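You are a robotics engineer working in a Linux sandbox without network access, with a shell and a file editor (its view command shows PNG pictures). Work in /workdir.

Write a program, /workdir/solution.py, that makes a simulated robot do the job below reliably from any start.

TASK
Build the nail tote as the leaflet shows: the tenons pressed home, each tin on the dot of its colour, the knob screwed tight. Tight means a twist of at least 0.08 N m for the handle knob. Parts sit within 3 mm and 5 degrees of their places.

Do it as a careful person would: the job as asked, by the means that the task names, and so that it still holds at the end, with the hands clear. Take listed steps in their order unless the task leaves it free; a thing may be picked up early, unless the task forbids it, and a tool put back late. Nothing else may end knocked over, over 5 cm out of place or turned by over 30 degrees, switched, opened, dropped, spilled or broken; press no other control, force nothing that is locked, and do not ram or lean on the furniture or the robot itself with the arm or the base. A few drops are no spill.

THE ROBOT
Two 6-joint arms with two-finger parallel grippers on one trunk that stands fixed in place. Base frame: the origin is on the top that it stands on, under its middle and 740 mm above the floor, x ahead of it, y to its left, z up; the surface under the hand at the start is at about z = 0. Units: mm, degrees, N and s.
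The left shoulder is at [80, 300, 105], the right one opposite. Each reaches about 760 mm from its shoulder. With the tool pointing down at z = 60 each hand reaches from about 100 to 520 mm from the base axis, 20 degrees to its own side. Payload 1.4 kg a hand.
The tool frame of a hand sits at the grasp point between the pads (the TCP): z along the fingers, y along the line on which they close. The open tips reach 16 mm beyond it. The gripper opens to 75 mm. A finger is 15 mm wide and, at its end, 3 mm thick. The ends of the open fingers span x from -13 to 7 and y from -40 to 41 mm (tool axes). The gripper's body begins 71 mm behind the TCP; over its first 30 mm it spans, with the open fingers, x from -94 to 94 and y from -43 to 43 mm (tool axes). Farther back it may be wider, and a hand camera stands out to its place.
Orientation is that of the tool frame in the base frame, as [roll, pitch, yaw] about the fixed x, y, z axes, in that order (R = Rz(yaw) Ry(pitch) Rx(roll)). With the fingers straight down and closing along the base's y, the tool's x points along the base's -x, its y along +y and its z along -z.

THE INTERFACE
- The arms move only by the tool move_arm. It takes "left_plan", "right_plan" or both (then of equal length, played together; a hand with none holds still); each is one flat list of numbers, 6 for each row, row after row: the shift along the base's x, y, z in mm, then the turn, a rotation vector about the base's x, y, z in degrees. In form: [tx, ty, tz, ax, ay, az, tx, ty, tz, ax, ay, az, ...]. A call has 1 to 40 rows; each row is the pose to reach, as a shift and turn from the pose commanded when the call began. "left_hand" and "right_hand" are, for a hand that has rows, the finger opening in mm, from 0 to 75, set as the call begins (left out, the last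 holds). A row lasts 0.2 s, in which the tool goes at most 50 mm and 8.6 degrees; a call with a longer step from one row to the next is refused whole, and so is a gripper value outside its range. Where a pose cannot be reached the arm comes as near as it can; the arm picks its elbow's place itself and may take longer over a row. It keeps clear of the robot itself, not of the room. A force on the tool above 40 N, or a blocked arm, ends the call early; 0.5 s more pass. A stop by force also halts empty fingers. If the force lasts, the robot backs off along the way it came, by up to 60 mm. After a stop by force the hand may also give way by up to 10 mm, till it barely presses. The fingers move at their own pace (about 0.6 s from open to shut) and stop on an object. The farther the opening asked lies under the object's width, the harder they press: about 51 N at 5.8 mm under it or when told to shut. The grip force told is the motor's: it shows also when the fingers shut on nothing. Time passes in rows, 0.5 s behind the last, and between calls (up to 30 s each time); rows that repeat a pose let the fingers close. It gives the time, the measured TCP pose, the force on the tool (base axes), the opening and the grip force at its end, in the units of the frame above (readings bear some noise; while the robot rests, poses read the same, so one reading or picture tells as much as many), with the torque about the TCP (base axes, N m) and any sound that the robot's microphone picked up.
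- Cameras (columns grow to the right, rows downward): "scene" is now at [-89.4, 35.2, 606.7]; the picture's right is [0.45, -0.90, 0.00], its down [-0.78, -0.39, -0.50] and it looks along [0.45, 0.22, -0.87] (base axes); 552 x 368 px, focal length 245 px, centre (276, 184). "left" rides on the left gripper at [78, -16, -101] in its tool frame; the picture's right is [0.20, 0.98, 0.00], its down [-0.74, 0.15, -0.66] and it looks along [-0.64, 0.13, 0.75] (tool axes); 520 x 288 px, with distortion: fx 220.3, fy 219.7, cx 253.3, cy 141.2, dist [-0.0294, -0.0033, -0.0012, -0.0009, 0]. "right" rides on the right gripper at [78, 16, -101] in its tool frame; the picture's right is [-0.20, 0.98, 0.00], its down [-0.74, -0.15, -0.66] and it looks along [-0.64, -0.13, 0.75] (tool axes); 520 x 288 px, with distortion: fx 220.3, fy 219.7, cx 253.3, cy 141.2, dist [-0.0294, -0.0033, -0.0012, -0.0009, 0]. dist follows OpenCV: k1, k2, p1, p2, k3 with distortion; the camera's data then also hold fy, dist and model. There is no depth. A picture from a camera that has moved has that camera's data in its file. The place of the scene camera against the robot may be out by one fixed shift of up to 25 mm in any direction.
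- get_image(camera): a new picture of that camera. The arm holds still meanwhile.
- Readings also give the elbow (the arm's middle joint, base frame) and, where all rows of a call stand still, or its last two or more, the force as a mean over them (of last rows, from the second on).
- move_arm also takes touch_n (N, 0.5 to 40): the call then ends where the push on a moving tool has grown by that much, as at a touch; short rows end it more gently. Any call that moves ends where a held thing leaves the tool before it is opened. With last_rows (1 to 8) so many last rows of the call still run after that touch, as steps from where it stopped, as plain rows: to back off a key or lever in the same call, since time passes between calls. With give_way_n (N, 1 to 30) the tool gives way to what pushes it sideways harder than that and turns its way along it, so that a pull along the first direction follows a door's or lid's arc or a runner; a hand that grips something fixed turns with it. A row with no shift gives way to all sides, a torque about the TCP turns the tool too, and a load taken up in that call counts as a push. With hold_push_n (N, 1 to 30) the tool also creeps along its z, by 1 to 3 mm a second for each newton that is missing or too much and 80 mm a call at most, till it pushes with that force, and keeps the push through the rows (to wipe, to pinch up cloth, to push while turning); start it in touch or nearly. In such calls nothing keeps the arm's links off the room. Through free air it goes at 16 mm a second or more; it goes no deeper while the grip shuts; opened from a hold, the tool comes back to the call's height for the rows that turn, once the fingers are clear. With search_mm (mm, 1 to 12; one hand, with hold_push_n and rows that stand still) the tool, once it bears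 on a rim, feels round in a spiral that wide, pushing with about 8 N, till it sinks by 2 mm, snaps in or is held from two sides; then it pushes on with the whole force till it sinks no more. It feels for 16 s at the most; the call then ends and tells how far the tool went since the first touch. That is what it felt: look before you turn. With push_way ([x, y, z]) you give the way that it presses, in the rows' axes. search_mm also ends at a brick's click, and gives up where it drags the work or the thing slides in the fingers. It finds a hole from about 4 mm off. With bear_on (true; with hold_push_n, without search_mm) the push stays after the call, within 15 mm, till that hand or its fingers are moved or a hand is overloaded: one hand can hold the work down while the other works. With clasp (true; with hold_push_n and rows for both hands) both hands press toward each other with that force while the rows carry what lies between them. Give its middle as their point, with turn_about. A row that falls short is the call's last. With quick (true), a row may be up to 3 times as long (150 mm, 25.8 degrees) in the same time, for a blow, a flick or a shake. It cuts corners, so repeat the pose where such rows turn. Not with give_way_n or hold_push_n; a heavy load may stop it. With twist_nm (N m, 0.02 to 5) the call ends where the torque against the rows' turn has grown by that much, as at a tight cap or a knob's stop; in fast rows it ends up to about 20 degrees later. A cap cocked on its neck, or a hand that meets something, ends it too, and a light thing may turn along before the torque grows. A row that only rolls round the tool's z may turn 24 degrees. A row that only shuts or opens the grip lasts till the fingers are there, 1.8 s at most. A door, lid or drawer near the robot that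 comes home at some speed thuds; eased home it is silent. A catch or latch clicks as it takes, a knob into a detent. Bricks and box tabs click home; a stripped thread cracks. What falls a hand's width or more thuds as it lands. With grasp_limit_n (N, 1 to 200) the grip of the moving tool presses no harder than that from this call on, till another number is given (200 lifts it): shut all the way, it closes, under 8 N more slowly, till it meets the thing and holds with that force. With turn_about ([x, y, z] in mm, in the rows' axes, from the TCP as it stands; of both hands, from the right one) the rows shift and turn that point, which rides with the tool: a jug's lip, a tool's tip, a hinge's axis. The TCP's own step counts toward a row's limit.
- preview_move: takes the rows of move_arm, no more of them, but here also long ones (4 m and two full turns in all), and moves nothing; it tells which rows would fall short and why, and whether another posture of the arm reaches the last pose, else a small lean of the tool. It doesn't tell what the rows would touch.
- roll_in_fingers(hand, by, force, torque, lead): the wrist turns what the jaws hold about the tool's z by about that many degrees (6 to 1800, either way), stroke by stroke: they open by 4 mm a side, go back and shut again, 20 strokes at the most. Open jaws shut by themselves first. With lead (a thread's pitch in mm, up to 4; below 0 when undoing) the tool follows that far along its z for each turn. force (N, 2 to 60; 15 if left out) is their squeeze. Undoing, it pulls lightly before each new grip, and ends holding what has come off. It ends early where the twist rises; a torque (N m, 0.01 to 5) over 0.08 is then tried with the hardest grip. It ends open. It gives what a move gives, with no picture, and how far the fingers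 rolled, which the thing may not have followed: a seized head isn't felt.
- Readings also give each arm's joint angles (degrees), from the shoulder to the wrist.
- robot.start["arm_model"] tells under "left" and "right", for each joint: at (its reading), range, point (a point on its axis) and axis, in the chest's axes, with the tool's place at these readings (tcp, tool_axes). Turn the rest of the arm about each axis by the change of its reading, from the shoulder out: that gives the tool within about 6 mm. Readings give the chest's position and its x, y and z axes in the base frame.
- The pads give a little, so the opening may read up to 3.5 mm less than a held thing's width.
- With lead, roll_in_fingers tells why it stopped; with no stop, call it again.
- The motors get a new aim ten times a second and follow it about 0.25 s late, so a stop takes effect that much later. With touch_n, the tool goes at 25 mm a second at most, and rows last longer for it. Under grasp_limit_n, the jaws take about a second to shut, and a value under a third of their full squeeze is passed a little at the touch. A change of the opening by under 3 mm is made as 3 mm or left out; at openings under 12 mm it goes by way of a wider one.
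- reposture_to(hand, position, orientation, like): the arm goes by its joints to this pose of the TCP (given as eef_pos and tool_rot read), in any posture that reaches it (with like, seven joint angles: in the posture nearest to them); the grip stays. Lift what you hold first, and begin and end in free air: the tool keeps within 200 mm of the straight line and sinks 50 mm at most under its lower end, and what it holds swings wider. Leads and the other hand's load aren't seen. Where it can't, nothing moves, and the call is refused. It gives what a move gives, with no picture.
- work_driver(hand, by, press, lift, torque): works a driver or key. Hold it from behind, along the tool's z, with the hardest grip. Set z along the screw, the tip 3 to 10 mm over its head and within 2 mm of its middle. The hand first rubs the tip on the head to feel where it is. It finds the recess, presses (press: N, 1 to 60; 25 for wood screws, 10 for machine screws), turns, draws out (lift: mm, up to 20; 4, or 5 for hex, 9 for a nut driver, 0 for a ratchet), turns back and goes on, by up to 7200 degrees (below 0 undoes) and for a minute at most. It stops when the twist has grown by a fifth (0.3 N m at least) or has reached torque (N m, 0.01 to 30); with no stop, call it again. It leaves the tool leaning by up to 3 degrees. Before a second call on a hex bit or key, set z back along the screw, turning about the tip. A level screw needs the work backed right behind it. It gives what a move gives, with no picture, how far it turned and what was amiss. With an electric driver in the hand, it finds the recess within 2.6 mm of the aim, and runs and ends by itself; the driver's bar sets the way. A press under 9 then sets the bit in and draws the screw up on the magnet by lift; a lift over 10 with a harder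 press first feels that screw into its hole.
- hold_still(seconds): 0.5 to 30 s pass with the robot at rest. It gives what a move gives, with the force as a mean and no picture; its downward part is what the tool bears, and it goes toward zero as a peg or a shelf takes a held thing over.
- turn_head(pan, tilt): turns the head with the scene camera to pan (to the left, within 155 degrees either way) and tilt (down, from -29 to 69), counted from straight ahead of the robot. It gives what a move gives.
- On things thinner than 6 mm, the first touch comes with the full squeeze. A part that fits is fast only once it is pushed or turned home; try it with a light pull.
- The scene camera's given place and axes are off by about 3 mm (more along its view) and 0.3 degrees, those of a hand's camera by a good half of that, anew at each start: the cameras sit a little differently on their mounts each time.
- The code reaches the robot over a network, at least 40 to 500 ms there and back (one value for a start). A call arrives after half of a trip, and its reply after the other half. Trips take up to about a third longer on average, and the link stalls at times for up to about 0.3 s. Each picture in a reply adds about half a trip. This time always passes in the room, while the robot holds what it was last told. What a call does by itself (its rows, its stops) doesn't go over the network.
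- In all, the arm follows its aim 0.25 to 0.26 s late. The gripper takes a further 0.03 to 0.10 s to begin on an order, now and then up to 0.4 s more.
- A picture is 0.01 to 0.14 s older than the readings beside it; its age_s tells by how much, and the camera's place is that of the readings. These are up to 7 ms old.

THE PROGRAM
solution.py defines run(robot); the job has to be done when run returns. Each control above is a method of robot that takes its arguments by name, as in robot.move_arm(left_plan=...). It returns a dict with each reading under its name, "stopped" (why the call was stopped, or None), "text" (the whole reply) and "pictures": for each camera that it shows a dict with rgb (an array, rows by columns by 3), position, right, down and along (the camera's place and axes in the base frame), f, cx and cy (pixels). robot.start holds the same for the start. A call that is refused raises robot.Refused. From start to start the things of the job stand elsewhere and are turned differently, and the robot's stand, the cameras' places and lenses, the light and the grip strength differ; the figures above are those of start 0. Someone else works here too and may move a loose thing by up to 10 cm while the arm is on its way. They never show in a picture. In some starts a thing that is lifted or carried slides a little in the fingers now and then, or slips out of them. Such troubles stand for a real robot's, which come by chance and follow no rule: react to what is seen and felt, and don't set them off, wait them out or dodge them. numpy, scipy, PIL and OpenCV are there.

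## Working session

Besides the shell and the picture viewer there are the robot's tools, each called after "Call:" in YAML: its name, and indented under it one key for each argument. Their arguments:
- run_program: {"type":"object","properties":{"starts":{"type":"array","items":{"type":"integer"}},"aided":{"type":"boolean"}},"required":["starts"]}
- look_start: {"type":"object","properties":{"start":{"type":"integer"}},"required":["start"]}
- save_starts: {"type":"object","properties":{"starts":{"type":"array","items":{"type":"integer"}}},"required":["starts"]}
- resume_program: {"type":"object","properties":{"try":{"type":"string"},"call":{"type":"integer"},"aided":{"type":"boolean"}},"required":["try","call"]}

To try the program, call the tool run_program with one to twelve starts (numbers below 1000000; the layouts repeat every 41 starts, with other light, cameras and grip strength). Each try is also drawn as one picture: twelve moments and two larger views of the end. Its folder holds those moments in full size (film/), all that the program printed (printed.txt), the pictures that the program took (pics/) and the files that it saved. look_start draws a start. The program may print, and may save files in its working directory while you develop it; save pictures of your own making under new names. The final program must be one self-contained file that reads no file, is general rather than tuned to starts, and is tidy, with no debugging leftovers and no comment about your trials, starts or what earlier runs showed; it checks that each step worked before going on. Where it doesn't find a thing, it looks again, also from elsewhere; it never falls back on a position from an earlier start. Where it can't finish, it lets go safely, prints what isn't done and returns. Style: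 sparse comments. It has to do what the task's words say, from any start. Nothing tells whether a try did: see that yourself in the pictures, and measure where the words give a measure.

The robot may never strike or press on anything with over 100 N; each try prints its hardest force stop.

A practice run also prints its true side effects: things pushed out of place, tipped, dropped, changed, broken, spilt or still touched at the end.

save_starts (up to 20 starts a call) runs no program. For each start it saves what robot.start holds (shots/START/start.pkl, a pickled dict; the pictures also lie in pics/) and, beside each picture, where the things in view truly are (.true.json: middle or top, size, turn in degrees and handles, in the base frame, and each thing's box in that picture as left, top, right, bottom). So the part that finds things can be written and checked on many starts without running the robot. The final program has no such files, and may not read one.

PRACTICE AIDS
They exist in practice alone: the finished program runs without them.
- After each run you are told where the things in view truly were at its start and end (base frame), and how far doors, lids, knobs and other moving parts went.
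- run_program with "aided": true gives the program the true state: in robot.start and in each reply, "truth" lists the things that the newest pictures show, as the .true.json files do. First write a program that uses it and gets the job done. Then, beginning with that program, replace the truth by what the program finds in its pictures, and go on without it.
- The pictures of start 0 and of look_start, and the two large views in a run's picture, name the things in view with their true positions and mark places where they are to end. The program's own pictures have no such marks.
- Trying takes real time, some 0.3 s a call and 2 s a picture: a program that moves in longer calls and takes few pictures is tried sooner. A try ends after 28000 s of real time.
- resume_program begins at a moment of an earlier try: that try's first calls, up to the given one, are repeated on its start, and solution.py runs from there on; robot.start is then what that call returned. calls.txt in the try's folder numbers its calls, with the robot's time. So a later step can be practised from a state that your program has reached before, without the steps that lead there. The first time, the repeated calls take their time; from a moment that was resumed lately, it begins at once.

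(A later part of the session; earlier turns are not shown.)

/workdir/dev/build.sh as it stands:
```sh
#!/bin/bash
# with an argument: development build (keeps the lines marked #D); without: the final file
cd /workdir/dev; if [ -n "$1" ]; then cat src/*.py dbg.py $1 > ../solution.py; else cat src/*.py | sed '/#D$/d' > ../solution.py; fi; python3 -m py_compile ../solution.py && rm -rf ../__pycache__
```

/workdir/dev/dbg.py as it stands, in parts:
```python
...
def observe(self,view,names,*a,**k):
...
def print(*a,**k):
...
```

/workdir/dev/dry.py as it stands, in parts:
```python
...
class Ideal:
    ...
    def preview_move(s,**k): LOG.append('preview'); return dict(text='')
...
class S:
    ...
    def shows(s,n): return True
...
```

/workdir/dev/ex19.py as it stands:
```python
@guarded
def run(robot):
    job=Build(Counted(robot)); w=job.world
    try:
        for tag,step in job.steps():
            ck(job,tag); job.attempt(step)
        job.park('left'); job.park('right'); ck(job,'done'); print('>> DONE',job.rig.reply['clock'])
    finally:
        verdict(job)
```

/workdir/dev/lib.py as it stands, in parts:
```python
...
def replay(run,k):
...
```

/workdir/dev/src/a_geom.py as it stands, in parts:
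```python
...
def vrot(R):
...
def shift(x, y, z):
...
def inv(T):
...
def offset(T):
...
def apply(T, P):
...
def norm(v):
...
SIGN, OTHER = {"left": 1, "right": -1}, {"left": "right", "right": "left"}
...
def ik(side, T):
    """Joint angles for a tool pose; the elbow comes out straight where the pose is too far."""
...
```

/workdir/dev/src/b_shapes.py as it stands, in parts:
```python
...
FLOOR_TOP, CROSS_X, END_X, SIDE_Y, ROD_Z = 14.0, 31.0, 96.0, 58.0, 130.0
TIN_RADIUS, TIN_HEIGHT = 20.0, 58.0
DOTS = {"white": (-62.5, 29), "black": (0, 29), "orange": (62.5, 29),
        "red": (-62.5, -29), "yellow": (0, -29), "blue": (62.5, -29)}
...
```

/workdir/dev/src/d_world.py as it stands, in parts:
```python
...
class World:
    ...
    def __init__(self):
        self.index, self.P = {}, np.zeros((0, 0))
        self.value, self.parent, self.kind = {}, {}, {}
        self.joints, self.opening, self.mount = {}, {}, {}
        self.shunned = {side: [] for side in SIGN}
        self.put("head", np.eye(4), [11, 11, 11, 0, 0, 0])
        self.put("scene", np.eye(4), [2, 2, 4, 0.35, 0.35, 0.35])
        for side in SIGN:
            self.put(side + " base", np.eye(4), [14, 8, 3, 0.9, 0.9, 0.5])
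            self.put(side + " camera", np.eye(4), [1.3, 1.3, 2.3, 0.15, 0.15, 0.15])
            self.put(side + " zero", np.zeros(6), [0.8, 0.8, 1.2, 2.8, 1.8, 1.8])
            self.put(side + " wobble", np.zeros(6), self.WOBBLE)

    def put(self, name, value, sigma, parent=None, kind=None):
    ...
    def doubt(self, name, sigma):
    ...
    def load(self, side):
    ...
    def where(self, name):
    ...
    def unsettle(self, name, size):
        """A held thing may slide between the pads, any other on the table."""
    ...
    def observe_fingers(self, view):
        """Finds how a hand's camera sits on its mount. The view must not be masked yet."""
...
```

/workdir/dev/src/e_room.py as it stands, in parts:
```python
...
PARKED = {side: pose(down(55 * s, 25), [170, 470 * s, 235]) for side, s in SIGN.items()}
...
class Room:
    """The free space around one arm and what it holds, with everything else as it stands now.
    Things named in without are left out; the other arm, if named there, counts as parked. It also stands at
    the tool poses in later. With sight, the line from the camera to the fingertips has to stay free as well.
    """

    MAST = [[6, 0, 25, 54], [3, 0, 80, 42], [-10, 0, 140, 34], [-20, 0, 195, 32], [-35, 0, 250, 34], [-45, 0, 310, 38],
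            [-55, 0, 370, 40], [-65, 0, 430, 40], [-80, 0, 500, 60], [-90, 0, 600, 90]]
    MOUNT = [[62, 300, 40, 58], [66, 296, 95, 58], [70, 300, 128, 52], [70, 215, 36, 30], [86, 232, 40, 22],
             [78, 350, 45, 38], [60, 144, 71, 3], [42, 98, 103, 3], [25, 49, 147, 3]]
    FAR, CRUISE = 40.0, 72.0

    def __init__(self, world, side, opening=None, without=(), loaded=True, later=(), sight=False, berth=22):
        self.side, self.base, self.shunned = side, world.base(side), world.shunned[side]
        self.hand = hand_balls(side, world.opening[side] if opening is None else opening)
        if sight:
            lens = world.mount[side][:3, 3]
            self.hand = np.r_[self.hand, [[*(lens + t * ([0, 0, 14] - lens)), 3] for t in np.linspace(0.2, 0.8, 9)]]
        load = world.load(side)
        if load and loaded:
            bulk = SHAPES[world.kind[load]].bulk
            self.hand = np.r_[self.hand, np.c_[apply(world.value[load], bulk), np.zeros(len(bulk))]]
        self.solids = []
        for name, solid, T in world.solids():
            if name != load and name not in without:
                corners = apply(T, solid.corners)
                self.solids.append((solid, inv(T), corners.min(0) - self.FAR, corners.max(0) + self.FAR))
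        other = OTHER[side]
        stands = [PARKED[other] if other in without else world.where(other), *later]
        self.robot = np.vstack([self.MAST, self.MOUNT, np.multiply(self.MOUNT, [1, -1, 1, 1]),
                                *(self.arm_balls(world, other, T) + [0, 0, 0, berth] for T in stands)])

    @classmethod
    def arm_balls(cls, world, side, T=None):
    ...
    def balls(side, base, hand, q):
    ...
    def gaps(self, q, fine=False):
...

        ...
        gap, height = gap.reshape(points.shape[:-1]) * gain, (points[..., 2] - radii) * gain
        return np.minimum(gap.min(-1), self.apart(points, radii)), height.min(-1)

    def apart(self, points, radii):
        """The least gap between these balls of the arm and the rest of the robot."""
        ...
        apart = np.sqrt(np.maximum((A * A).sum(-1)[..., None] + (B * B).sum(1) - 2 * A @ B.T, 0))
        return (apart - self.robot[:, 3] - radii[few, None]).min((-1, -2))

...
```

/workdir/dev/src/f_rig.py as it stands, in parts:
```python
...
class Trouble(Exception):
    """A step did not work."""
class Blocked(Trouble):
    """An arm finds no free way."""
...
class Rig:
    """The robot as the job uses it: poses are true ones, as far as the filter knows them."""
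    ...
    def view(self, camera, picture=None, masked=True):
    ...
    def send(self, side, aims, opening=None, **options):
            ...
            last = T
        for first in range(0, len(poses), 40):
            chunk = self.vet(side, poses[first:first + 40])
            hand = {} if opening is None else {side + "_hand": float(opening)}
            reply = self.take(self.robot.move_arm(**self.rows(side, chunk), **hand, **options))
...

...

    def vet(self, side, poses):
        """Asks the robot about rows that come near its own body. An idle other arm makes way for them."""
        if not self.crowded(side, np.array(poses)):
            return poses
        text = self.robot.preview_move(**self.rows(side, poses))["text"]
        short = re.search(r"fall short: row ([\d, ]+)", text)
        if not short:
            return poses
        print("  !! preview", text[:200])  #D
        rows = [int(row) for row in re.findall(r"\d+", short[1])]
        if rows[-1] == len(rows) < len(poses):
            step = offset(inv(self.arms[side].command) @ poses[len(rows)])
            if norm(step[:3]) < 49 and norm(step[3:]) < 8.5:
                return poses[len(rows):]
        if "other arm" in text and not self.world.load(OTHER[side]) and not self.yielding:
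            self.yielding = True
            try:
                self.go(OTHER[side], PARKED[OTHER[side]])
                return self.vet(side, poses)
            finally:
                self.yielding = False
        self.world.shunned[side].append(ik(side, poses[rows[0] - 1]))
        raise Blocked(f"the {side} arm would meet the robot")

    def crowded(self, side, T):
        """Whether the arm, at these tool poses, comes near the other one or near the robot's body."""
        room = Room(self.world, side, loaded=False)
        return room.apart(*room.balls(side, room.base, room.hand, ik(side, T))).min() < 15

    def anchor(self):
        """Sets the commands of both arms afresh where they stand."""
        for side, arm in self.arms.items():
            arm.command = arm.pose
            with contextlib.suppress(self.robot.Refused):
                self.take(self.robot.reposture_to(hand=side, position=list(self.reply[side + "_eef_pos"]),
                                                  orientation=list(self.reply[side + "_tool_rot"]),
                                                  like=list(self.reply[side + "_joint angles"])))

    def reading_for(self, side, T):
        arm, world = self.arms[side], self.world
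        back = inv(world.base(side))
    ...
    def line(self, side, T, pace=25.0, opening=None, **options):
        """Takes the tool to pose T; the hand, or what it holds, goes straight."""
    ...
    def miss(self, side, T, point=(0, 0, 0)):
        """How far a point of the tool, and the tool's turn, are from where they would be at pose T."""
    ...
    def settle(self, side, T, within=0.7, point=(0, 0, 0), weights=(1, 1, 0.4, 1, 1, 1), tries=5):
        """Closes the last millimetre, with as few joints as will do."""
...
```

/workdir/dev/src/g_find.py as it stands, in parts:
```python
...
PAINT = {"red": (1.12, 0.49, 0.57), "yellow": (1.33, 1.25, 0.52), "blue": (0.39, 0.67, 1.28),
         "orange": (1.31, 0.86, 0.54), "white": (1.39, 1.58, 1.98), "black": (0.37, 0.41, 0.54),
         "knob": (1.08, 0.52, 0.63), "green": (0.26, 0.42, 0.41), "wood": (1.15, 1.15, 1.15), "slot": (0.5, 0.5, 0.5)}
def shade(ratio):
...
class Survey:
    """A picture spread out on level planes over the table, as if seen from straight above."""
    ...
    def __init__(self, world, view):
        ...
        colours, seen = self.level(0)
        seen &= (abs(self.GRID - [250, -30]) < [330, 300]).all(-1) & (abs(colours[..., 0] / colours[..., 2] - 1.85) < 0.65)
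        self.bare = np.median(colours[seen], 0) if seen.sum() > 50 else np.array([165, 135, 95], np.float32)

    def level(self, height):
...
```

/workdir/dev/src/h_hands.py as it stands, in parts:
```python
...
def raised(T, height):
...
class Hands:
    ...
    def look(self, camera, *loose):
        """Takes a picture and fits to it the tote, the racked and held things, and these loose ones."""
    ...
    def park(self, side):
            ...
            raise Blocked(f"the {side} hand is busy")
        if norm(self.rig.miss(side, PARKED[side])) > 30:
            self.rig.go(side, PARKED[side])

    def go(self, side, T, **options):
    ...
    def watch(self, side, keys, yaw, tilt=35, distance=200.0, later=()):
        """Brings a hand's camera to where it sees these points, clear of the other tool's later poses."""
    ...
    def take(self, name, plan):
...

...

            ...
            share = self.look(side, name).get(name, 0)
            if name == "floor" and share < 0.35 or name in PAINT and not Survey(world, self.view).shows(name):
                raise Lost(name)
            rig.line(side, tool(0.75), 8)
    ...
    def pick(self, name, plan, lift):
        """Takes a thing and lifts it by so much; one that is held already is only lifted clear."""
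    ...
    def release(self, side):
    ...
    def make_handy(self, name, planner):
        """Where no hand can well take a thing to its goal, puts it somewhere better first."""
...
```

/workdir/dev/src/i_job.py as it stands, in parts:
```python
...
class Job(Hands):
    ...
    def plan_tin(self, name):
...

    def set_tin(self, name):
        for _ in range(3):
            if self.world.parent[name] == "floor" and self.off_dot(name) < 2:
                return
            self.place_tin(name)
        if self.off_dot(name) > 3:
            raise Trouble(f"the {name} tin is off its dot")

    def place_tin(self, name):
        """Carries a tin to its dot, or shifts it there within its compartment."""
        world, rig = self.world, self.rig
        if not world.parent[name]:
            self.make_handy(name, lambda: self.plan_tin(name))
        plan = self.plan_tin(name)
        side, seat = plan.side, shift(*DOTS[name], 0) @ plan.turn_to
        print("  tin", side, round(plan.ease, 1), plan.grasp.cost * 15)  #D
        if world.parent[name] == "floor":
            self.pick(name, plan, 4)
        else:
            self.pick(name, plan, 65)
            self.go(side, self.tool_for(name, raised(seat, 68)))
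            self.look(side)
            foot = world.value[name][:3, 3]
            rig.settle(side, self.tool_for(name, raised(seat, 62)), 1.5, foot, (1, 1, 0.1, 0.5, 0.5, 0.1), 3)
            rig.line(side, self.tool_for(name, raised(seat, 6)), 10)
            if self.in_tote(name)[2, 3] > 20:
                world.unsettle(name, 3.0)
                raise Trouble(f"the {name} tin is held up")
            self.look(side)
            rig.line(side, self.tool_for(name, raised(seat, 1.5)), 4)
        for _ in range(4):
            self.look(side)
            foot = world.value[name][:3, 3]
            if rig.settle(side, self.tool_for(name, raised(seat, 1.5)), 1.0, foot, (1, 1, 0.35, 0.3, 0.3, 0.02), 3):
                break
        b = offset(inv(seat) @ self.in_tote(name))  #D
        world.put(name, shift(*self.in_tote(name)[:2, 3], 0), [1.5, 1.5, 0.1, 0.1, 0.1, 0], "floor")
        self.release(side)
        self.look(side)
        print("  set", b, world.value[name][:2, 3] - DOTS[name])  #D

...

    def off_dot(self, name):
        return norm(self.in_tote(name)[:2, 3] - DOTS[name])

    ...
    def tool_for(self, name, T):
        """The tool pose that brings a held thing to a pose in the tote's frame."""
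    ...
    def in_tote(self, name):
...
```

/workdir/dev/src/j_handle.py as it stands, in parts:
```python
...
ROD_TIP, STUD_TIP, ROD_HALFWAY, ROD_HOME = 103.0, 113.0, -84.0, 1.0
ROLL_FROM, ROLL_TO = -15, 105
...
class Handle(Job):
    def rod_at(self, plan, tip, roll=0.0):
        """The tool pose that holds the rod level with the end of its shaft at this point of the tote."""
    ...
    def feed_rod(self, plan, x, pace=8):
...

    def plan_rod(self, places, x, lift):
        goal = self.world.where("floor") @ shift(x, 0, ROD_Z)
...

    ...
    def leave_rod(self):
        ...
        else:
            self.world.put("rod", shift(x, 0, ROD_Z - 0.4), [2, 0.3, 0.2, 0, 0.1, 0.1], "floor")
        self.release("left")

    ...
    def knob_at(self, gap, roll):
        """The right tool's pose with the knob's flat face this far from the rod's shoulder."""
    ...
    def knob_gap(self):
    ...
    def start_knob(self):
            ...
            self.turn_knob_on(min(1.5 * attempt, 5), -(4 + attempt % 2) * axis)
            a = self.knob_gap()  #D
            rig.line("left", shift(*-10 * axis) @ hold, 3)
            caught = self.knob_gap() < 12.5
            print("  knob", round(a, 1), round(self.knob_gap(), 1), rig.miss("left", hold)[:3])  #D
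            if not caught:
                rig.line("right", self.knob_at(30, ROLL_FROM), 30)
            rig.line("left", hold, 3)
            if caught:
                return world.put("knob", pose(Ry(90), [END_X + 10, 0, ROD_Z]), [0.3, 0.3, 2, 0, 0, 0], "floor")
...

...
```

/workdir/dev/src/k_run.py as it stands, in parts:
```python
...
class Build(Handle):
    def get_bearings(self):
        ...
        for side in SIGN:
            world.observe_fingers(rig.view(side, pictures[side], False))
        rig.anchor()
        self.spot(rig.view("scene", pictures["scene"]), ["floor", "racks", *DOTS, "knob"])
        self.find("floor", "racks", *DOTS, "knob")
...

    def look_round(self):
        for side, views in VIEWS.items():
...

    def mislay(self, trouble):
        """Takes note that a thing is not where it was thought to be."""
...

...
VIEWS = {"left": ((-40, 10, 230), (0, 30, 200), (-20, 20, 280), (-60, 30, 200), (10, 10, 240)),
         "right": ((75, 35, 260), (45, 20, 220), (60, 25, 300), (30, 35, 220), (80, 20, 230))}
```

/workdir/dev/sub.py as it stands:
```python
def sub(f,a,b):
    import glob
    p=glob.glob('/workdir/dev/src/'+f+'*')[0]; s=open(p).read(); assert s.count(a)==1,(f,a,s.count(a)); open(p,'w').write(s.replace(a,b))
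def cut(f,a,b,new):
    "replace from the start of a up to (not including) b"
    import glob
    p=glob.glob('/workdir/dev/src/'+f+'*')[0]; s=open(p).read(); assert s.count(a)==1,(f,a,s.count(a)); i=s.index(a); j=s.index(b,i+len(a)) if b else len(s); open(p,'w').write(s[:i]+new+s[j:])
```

```bash
cd /workdir/dev; cp -r src /tmp/src_bak2; python3 - <<'E'
from sub import *
# 3: chunks by turn; own check of the gap between the arms
sub('f_','''        for first in range(0, len(poses), 40):
            chunk = self.vet(side, poses[first:first + 40])
''','''        while poses:
            n = next((k for k, T in enumerate(poses[:40]) if norm(vrot(T[:3, :3] @ arm.command[:3, :3].T)) > 150), 40)
            chunk, poses = self.vet(side, poses[:n]), poses[n:]
''')
cut('f_','    def vet(self','    def anchor','''    def vet(self, side, poses):
        """Checks rows that come near the robot itself. An idle other arm makes way for them."""
        room = Room(self.world, side)
        Q = ik(side, np.array(poses)) + self.world.value[side + " zero"]
        gaps = room.apart(*room.balls(side, room.base, room.hand, Q))
        if gaps.min() > 15:
            return poses
        if gaps.min() < min(gaps[0], 6 - Room.BERTH) and self.make_way(side):
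            return self.vet(side, poses)
        text = self.robot.preview_move(**self.rows(side, poses))["text"]
        short = re.search(r"fall short: row ([\\d, ]+)", text)
        if not short:
            return poses
        print("  !! preview", text[:200])  #D
        rows = [int(row) for row in re.findall(r"\\d+", short[1])]
        if rows[-1] == len(rows) < len(poses):
            step = offset(inv(self.arms[side].command) @ poses[len(rows)])
            if norm(step[:3]) < 49 and norm(step[3:]) < 8.5:
                return poses[len(rows):]
        if "other arm" in text and self.make_way(side):
            return self.vet(side, poses)
        self.world.shunned[side].append(ik(side, poses[rows[0] - 1]))
        raise Blocked(f"the {side} arm would meet the robot")

    def make_way(self, side):
        other = OTHER[side]
        if self.yielding or self.arms[other].opening < 60 or self.parked(other):
            return False
        print("  make way", other)  #D
        self.yielding = True
        try:
            self.go(other, PARKED[other])
        finally:
            self.yielding = False
        return True

    def parked(self, side):
        return norm(self.miss(side, PARKED[side])) < 30

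''')
sub('f_','if self.yielding or self.arms[other].opening < 60 or self.parked(other):','if self.yielding or self.busy(other) or self.parked(other):')
sub('f_','''    def parked(self, side):
''','''    def busy(self, side):
        return self.reply[side + "_grip_force"] > 10 and self.arms[side].opening > 2.5

    def parked(self, side):
''')
sub('h_','''        if norm(self.rig.miss(side, PARKED[side])) > 30:''','''        if not self.rig.parked(side):''')
# 4: the body counts for more when planning
sub('e_','FAR, CRUISE = 40.0, 72.0','FAR, CRUISE, BERTH = 40.0, 72.0, 22.0')
sub('e_','sight=False, berth=22):','sight=False, berth=BERTH):')
sub('e_','''        self.robot = np.vstack([self.MAST, self.MOUNT, np.multiply(self.MOUNT, [1, -1, 1, 1]),
                                *(self.arm_balls(world, other, T) + [0, 0, 0, berth] for T in stands)])
''','''        self.robot = np.vstack([self.MAST, self.MOUNT, np.multiply(self.MOUNT, [1, -1, 1, 1]),
                                *(self.arm_balls(world, other, T) + [0, 0, 0, berth] for T in stands)])
        self.care = np.where(np.arange(len(self.robot)) < len(self.MAST) + 2 * len(self.MOUNT), 0.55, 1)
''')
sub('e_','self.apart(points, radii)), height.min(-1)','self.apart(points, radii, self.care if fine else 1)), height.min(-1)')
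sub('e_','def apart(self, points, radii):','def apart(self, points, radii, care=1):')
sub('e_','return (apart - self.robot[:, 3] - radii[few, None]).min((-1, -2))','return ((apart - self.robot[:, 3] - radii[few, None]) * care).min((-1, -2))')
# 5: tone of the table for each camera
sub('d_','self.joints, self.opening, self.mount = {}, {}, {}','self.joints, self.opening, self.mount, self.tone = {}, {}, {}, {}')
sub('g_','''        seen &= (abs(self.GRID - [250, -30]) < [330, 300]).all(-1) & (abs(colours[..., 0] / colours[..., 2] - 1.85) < 0.65)
        self.bare = np.median(colours[seen], 0) if seen.sum() > 50 else np.array([165, 135, 95], np.float32)
''','''        seen &= (abs(self.GRID - [250, -30]) < [330, 330]).all(-1)
        if view.camera not in world.tone:
            world.tone[view.camera] = np.median(colours[seen], 0)
        tone = world.tone[view.camera]
        seen &= norm(shade(colours / tone)) < 0.22
        self.bare = np.median(colours[seen], 0) if seen.sum() > 50 else tone
''')
sub('k_','''            world.observe_fingers(rig.view(side, pictures[side], False))
''','''            world.observe_fingers(rig.view(side, pictures[side], False))
            Survey(world, rig.view(side, pictures[side]))
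''')
E
cat > q17.py <<'E'
from lib import *
for n in range(30):
    st=pickle.load(open(f'/workdir/shots/{n}/start.pkl','rb'))
    class R: start=st
    rig=Rig(R); w=rig.world; out=[]
    for c in ('scene','left','right'):
        s=Survey(w,rig.view(c,st['pictures'][c])); out+= [w.tone[c].round(), s.bare.round(), round(s.bare[0]/s.bare[2],2)]
    print(n,*out)
E
python3 q17.py
```

```text
0 [154. 131.  97.] [159. 135.  99.] 1.61 [135. 118.  96.] [128. 112.  86.] 1.49 [146. 129.  98.] [144. 126.  96.] 1.5
1 [155. 137. 111.] [161. 143. 116.] 1.39 [133. 119.  96.] [137. 119.  97.] 1.41 [172. 150. 124.] [172. 153. 123.] 1.4
2 [108.  84.  60.] [110.  86.  62.] 1.77 [133. 122.  97.] [139. 119.  96.] 1.45 [184. 152. 111.] [183. 151. 110.] 1.66
3 [144. 134. 108.] [150. 141. 114.] 1.32 [147. 137. 112.] [145. 134. 108.] 1.34 [157. 138. 110.] [155. 138. 109.] 1.42
4 [175. 138. 102.] [182. 145. 106.] 1.72 [141. 110.  81.] [147. 116.  85.] 1.73 [179. 153. 113.] [185. 157. 118.] 1.57
5 [174. 151. 124.] [181. 158. 131.] 1.38 [124. 112.  94.] [132. 117.  99.] 1.33 [146. 132. 109.] [161. 143. 116.] 1.39
6 [150. 131. 102.] [154. 135. 105.] 1.47 [109. 124. 107.] [111. 122. 107.] 1.04 [177. 153. 116.] [176. 152. 116.] 1.52
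7 [146. 119.  88.] [149. 123.  90.] 1.66 [124. 108.  81.] [137. 114.  87.] 1.57 [176. 147. 112.] [176. 148. 110.] 1.6
8 [172. 145. 111.] [178. 152. 115.] 1.55 [128. 113.  86.] [135. 116.  89.] 1.52 [163. 137. 101.] [165. 143. 108.] 1.53
9 [192. 171. 126.] [196. 175. 129.] 1.52 [147. 124.  89.] [159. 130.  95.] 1.67 [206. 177. 131.] [205. 176. 130.] 1.58
10 [158. 140. 112.] [164. 146. 117.] 1.4 [150. 136. 111.] [142. 127. 101.] 1.41 [164. 147. 119.] [162. 145. 117.] 1.38
11 [179. 155. 119.] [184. 160. 123.] 1.5 [124. 113.  89.] [133. 118.  93.] 1.43 [151. 135. 107.] [159. 144. 112.] 1.42
12 [172. 156. 120.] [176. 159. 123.] 1.43 [111. 104.  77.] [120. 103.  79.] 1.52 [195. 169. 126.] [193. 167. 124.] 1.56
13 [153. 133. 102.] [159. 139. 106.] 1.5 [100.  88.  65.] [106.  91.  67.] 1.58 [135. 117.  88.] [139. 123.  91.] 1.53
14 [177. 155. 123.] [181. 159. 126.] 1.44 [120. 104.  80.] [130. 109.  85.] 1.53 [208. 171. 130.] [209. 171. 129.] 1.62
15 [173. 154. 118.] [176. 157. 121.] 1.45 [73. 83. 61.] [72. 85. 63.] 1.14 [191. 166. 125.] [192. 166. 124.] 1.55
16 [153. 131. 102.] [158. 136. 106.] 1.49 [113. 103.  80.] [121. 106.  84.] 1.44 [206. 172. 133.] [205. 173. 134.] 1.53
17 [164. 142. 110.] [169. 146. 112.] 1.51 [134. 119.  89.] [139. 117.  88.] 1.58 [192. 161. 124.] [190. 159. 119.] 1.6
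18 [195. 167. 130.] [199. 171. 133.] 1.5 [105.  94.  74.] [114.  99.  80.] 1.42 [219. 188. 147.] [220. 190. 149.] 1.48
19 [150. 128.  94.] [155. 132.  97.] 1.6 [117. 102.  72.] [130. 107.  77.] 1.69 [157. 142. 109.] [153. 138. 105.] 1.46
20 [171. 140. 100.] [176. 145. 103.] 1.71 [118. 100.  70.] [118.  96.  67.] 1.76 [167. 139.  96.] [164. 135.  93.] 1.76
21 [165. 140. 111.] [169. 145. 114.] 1.48 [137. 122.  99.] [139. 120.  97.] 1.43 [160. 140. 114.] [163. 142. 112.] 1.46
22 [177. 152. 117.] [183. 158. 121.] 1.51 [154. 133. 100.] [161. 138. 103.] 1.56 [145. 116.  84.] [150. 119.  84.] 1.79
23 [135. 118.  95.] [139. 122.  98.] 1.42 [118. 104.  84.] [114.  98.  78.] 1.46 [176. 146. 115.] [173. 143. 112.] 1.54
24 [171. 149. 111.] [176. 154. 114.] 1.54 [144. 132.  99.] [145. 131.  97.] 1.49 [173. 152. 111.] [172. 149. 110.] 1.56
25 [180. 150. 112.] [184. 154. 114.] 1.61 [62. 82. 63.] [60. 81. 63.] 0.95 [183. 166. 128.] [183. 166. 128.] 1.43
26 [198. 165. 122.] [204. 170. 127.] 1.61 [141. 125.  95.] [150. 129.  99.] 1.52 [194. 163. 121.] [193. 163. 122.] 1.58
27 [178. 140. 104.] [181. 143. 106.] 1.71 [156. 132. 104.] [171. 146. 113.] 1.51 [213. 183. 147.] [213. 183. 146.] 1.46
28 [177. 152. 119.] [183. 159. 123.] 1.49 [145. 124.  98.] [149. 124.  98.] 1.52 [169. 149. 113.] [176. 154. 120.] 1.47
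29 [166. 137. 106.] [170. 141. 110.] 1.55 [127. 116.  90.] [133. 114.  89.] 1.49 [165. 145. 111.] [161. 139. 109.] 1.48
```

```bash
cd /workdir/dev; python3 - <<'E'
from sub import *
sub('k_','''            Survey(world, rig.view(side, pictures[side]))
''','')
cut('k_','    def look_round(self):','    def mislay','''    def look_round(self, sides=tuple(SIGN)):
        """Shows each hand's camera the floor, until it has plainly matched in two views."""
        world = self.world
        for side in sides:
            matched = 0
            for view in VIEWS[side]:
                if matched < 2 and self.watch(side, [world.where("floor")[:3, 3]], *view):
                    picture, kept = self.rig.view(side), (dict(world.value), world.P)
                    if world.observe(picture, list(world.kind)).get("floor", 0) > 0.55:
                        Survey(world, picture)
                        matched += 1
                    else:
                        world.value, world.P = kept
            self.park(side)
            if not matched:
                raise Trouble(f"the {side} camera does not make out the floor")

''')
E
cat > q18.py <<'E'
from lib import *
for run in sorted(glob.glob('/workdir/runs/046*')):
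    out=[]
    for k in (19,21):
        w,v,n,a=replay(os.path.basename(run),k); w.tone={}
        s=Survey(w,v); out+=[v.camera,w.tone[v.camera].round(),s.bare.round(),round(s.bare[0]/s.bare[2],2)]
    print(run[-8:],*out)
E
python3 q18.py; grep -n "TROUBLE" ../runs/046_start6/log.txt | cut -c1-150
```

```text
6_start0 left [136. 113.  85.] [142. 119.  87.] 1.63 right [127. 108.  80.] [151. 130.  97.] 1.56
6_start1 left [176. 153. 123.] [181. 159. 128.] 1.41 right [155. 135. 113.] [187. 166. 135.] 1.39
_start10 left [165. 147. 115.] [172. 154. 121.] 1.42 right [150. 131. 111.] [183. 163. 133.] 1.38
6_start2 left [168. 139. 105.] [178. 148. 112.] 1.59 right [159. 128.  96.] [215. 176. 129.] 1.67
_start20 left [144. 116.  79.] [148. 121.  82.] 1.8 right [159. 129.  96.] [203. 168. 116.] 1.75
_start22 left [181. 153. 114.] [193. 166. 123.] 1.57 right [175. 141. 101.] [201. 163. 120.] 1.68
6_start4 left [185. 148. 107.] [187. 151. 109.] 1.72 right [189. 160. 123.] [219. 187. 145.] 1.51
6_start5 left [159. 141. 118.] [173. 156. 130.] 1.33 right [149. 132. 107.] [161. 143. 116.] 1.39
6_start6 left [139. 151. 127.] [142. 156. 131.] 1.08 right [170. 146. 114.] [191. 165. 128.] 1.49
6_start7 left [156. 131.  97.] [159. 134.  99.] 1.61 right [155. 129.  97.] [171. 144. 108.] 1.58
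160:  TROUBLE the white is not where it was 99 [('set_tin', 1555), ('place_tin', 1570), ('pick', 1444), ('take', 1416)]
165:  TROUBLE the white is not where it was 102 [('set_tin', 1555), ('place_tin', 1570), ('pick', 1444), ('take', 1416)]
167:  TROUBLE the left arm would meet the robot 102 [('recover', 2029), ('park', 1336), ('go', 1071), ('follow', 1036)]
169:  TROUBLE the left arm would meet the robot 102 [('recover', 2029), ('park', 1336), ('go', 1071), ('follow', 1036)]
171:  TROUBLE the left arm would meet the robot 102 [('recover', 2029), ('park', 1336), ('go', 1071), ('follow', 1036)]
173:  TROUBLE the left arm would meet the robot 102 [('recover', 2029), ('park', 1336), ('go', 1071), ('follow', 1036)]
```

```bash
cd /workdir/dev; python3 - <<'E'
from sub import *
sub('h_','''            if name == "floor" and share < 0.35 or name in PAINT and not Survey(world, self.view).shows(name):
''','''            if name == "floor" and share < 0.35 or name in PAINT and share < 0.5 and not Survey(world, self.view).shows(name):
''')
cut('i_','    def set_tin(self','    def off_dot','''    def set_tin(self, name):
        if self.world.parent[name] != "floor":
            self.place_tin(name)

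    def place_tin(self, name):
        """Carries a tin to its dot, or shifts it there within its compartment."""
        world, rig = self.world, self.rig
        if not world.parent[name]:
            self.make_handy(name, lambda: self.plan_tin(name))
        plan = self.plan_tin(name)
        side, seat = plan.side, shift(*DOTS[name], 0) @ plan.turn_to
        print("  tin", side, round(plan.ease, 1), plan.grasp.cost * 15)  #D
        if world.parent[name] == "floor":
            self.pick(name, plan, 4)
        else:
            self.pick(name, plan, 65)
            self.go(side, self.tool_for(name, raised(seat, 68)))
            self.lower_tin(name, side, seat)
        for _ in range(4):
            self.look(side)
            foot = world.value[name][:3, 3]
            if rig.settle(side, self.tool_for(name, raised(seat, 1.5)), 1.0, foot, (1, 1, 0.35, 0.3, 0.3, 0.02), 3):
                break
        b = offset(inv(seat) @ self.in_tote(name))  #D
        world.put(name, shift(*self.in_tote(name)[:2, 3], 0), [1.5, 1.5, 0.1, 0.1, 0.1, 0], "floor")
        self.release(side)
        self.look(side)
        print("  set", b, world.value[name][:2, 3] - DOTS[name])  #D

    def lower_tin(self, name, side, seat):
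        """Lowers a tin between the dividers; where one holds it up, it is set right again."""
        world, rig = self.world, self.rig
        self.look(side)
        for _ in range(5):
            rig.line(side, self.tool_for(name, raised(seat, 47)), 8)
            self.look(side)
            foot = world.value[name][:3, 3]
            rig.settle(side, self.tool_for(name, raised(seat, 46)), 1.2, foot, (1, 1, 0.2, 0.5, 0.5, 0.1), 3)
            rig.line(side, self.tool_for(name, raised(seat, 26)), 6)
            if self.in_tote(name)[2, 3] < 33:
                rig.line(side, self.tool_for(name, raised(seat, 6)), 8)
                self.look(side)
                return rig.line(side, self.tool_for(name, raised(seat, 1.5)), 4)
            print("  held up", offset(inv(seat) @ self.in_tote(name)))  #D
            world.unsettle(name, 2.0)
        raise Trouble(f"the {name} tin is held up")

    def check_tins(self):
        """Looks at all tins from both hands, and shifts those that are off their dots."""
        for limit in (1.7, 2.0, 2.3, 2.6):
            self.measure_tins()
            wrong = [name for name in DOTS if self.off_dot(name) > limit]
            if not wrong:
                return
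            for name in wrong:
                self.place_tin(name)
        raise Trouble("not all tins are on their dots")

    def measure_tins(self):
        world = self.world
        for name in DOTS:
            self.set_tin(name)
            world.doubt(name, [1.5, 1.5, 0, 0, 0, 0])
        for side in SIGN:
            self.park(OTHER[side])
            for x in (-30, 30):
                lids = [[x + dx, y, TIN_HEIGHT] for dx in (-32, 32) for y in (-29, 29)]
                self.watch(side, apply(world.where("floor"), lids), -x * SIGN[side] - 30 * SIGN[side], 20, 190)
                self.look(side)
        print("  tins", *[world.value[name][:2, 3] - DOTS[name] for name in DOTS])  #D

''')
cut('j_','        for _ in range(3):\n            self.rig.line(side, self.rod_at(plan, [stop','    def plan_rod','''        ends = [self.rod_at(plan, [x, 0, ROD_Z]) for x in np.linspace(face + 16, stop + ROD_TIP, 3)]
        self.watch(OTHER[side], apply(self.world.where("floor"), [[stop + STUD_TIP, 0, ROD_Z]]), 30 * SIGN[side], 40, 170, ends)
        for spare in (5, 7, 9):
            self.feed_rod(plan, stop + ROD_TIP, 10)
            print("  rod", offset(self.in_tote("rod")))  #D
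            if self.in_tote("rod")[0, 3] > stop - spare:
                return
        raise Trouble("the rod sticks in its hole")

''')
sub('j_','''self.world.put("rod", shift(x, 0, ROD_Z - 0.4), [2, 0.3, 0.2, 0, 0.1, 0.1], "floor")''','''self.world.put("rod", shift(ROD_HOME, 0, ROD_Z - 0.4), [1.5, 0.3, 0.2, 0, 0.1, 0.1], "floor")''')
sub('j_','''            a = self.knob_gap()  #D
            rig.line("left", shift(*-10 * axis) @ hold, 3)
            caught = self.knob_gap() < 12.5
            print("  knob", round(a, 1), round(self.knob_gap(), 1), rig.miss("left", hold)[:3])  #D
            if not caught:
                rig.line("right", self.knob_at(30, ROLL_FROM), 30)
            rig.line("left", hold, 3)
''','''            seated, gap = world.where("right"), self.knob_gap()
            rig.line("left", shift(*-9 * axis) @ hold, 3)
            a = self.knob_gap()  #D
            rig.line("right", shift(*6 * axis) @ seated, 3)
            caught = self.knob_gap() < gap + 8
            print("  knob", round(gap, 1), round(a, 1), round(self.knob_gap(), 1), rig.miss("left", hold)[:3], rig.miss("right", seated)[:3])  #D
            rig.line("right", seated if caught else self.knob_at(30, ROLL_FROM), 30)
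            rig.line("left", hold, 3)
''')
E
python3 dry.py 0 6 7 22
```

```text
Traceback (most recent call last):
  File "/workdir/dev/dry.py", line 39, in <module>
    j.park('left'); j.park('right'); j.look_round()
                                     ~~~~~~~~~~~~^^
  File "all.py", line 2041, in look_round
  File "all.py", line 944, in view
AttributeError: 'Ideal' object has no attribute 'get_image'

During handling of the above exception, another exception occurred:

Traceback (most recent call last):
  File "/workdir/dev/dry.py", line 43, in <module>
    except Exception as e: print('   FAIL',tag,repr(e),[(t.name,t.lineno) for t in traceback.extract_tb(e.__traceback__)][-5:])
                                           ^^^
NameError: name 'tag' is not defined. Did you mean: 'sag'?
```

```bash
cd /workdir/dev; sed -i "s/j.park('left'); j.park('right'); j.look_round()/j.park('left'); j.park('right')/" dry.py; python3 dry.py 0 6 7 22
```

```text
0 t=951 cpu 13 picks 23 previews 46
6 t=854 cpu 11 picks 21 previews 16
7 t=812 cpu 12 picks 20 previews 26
22 t=869 cpu 13 picks 20 previews 27
```

```bash
cd /workdir/dev; ./build.sh ex19.py
```

```text
(no output)
```

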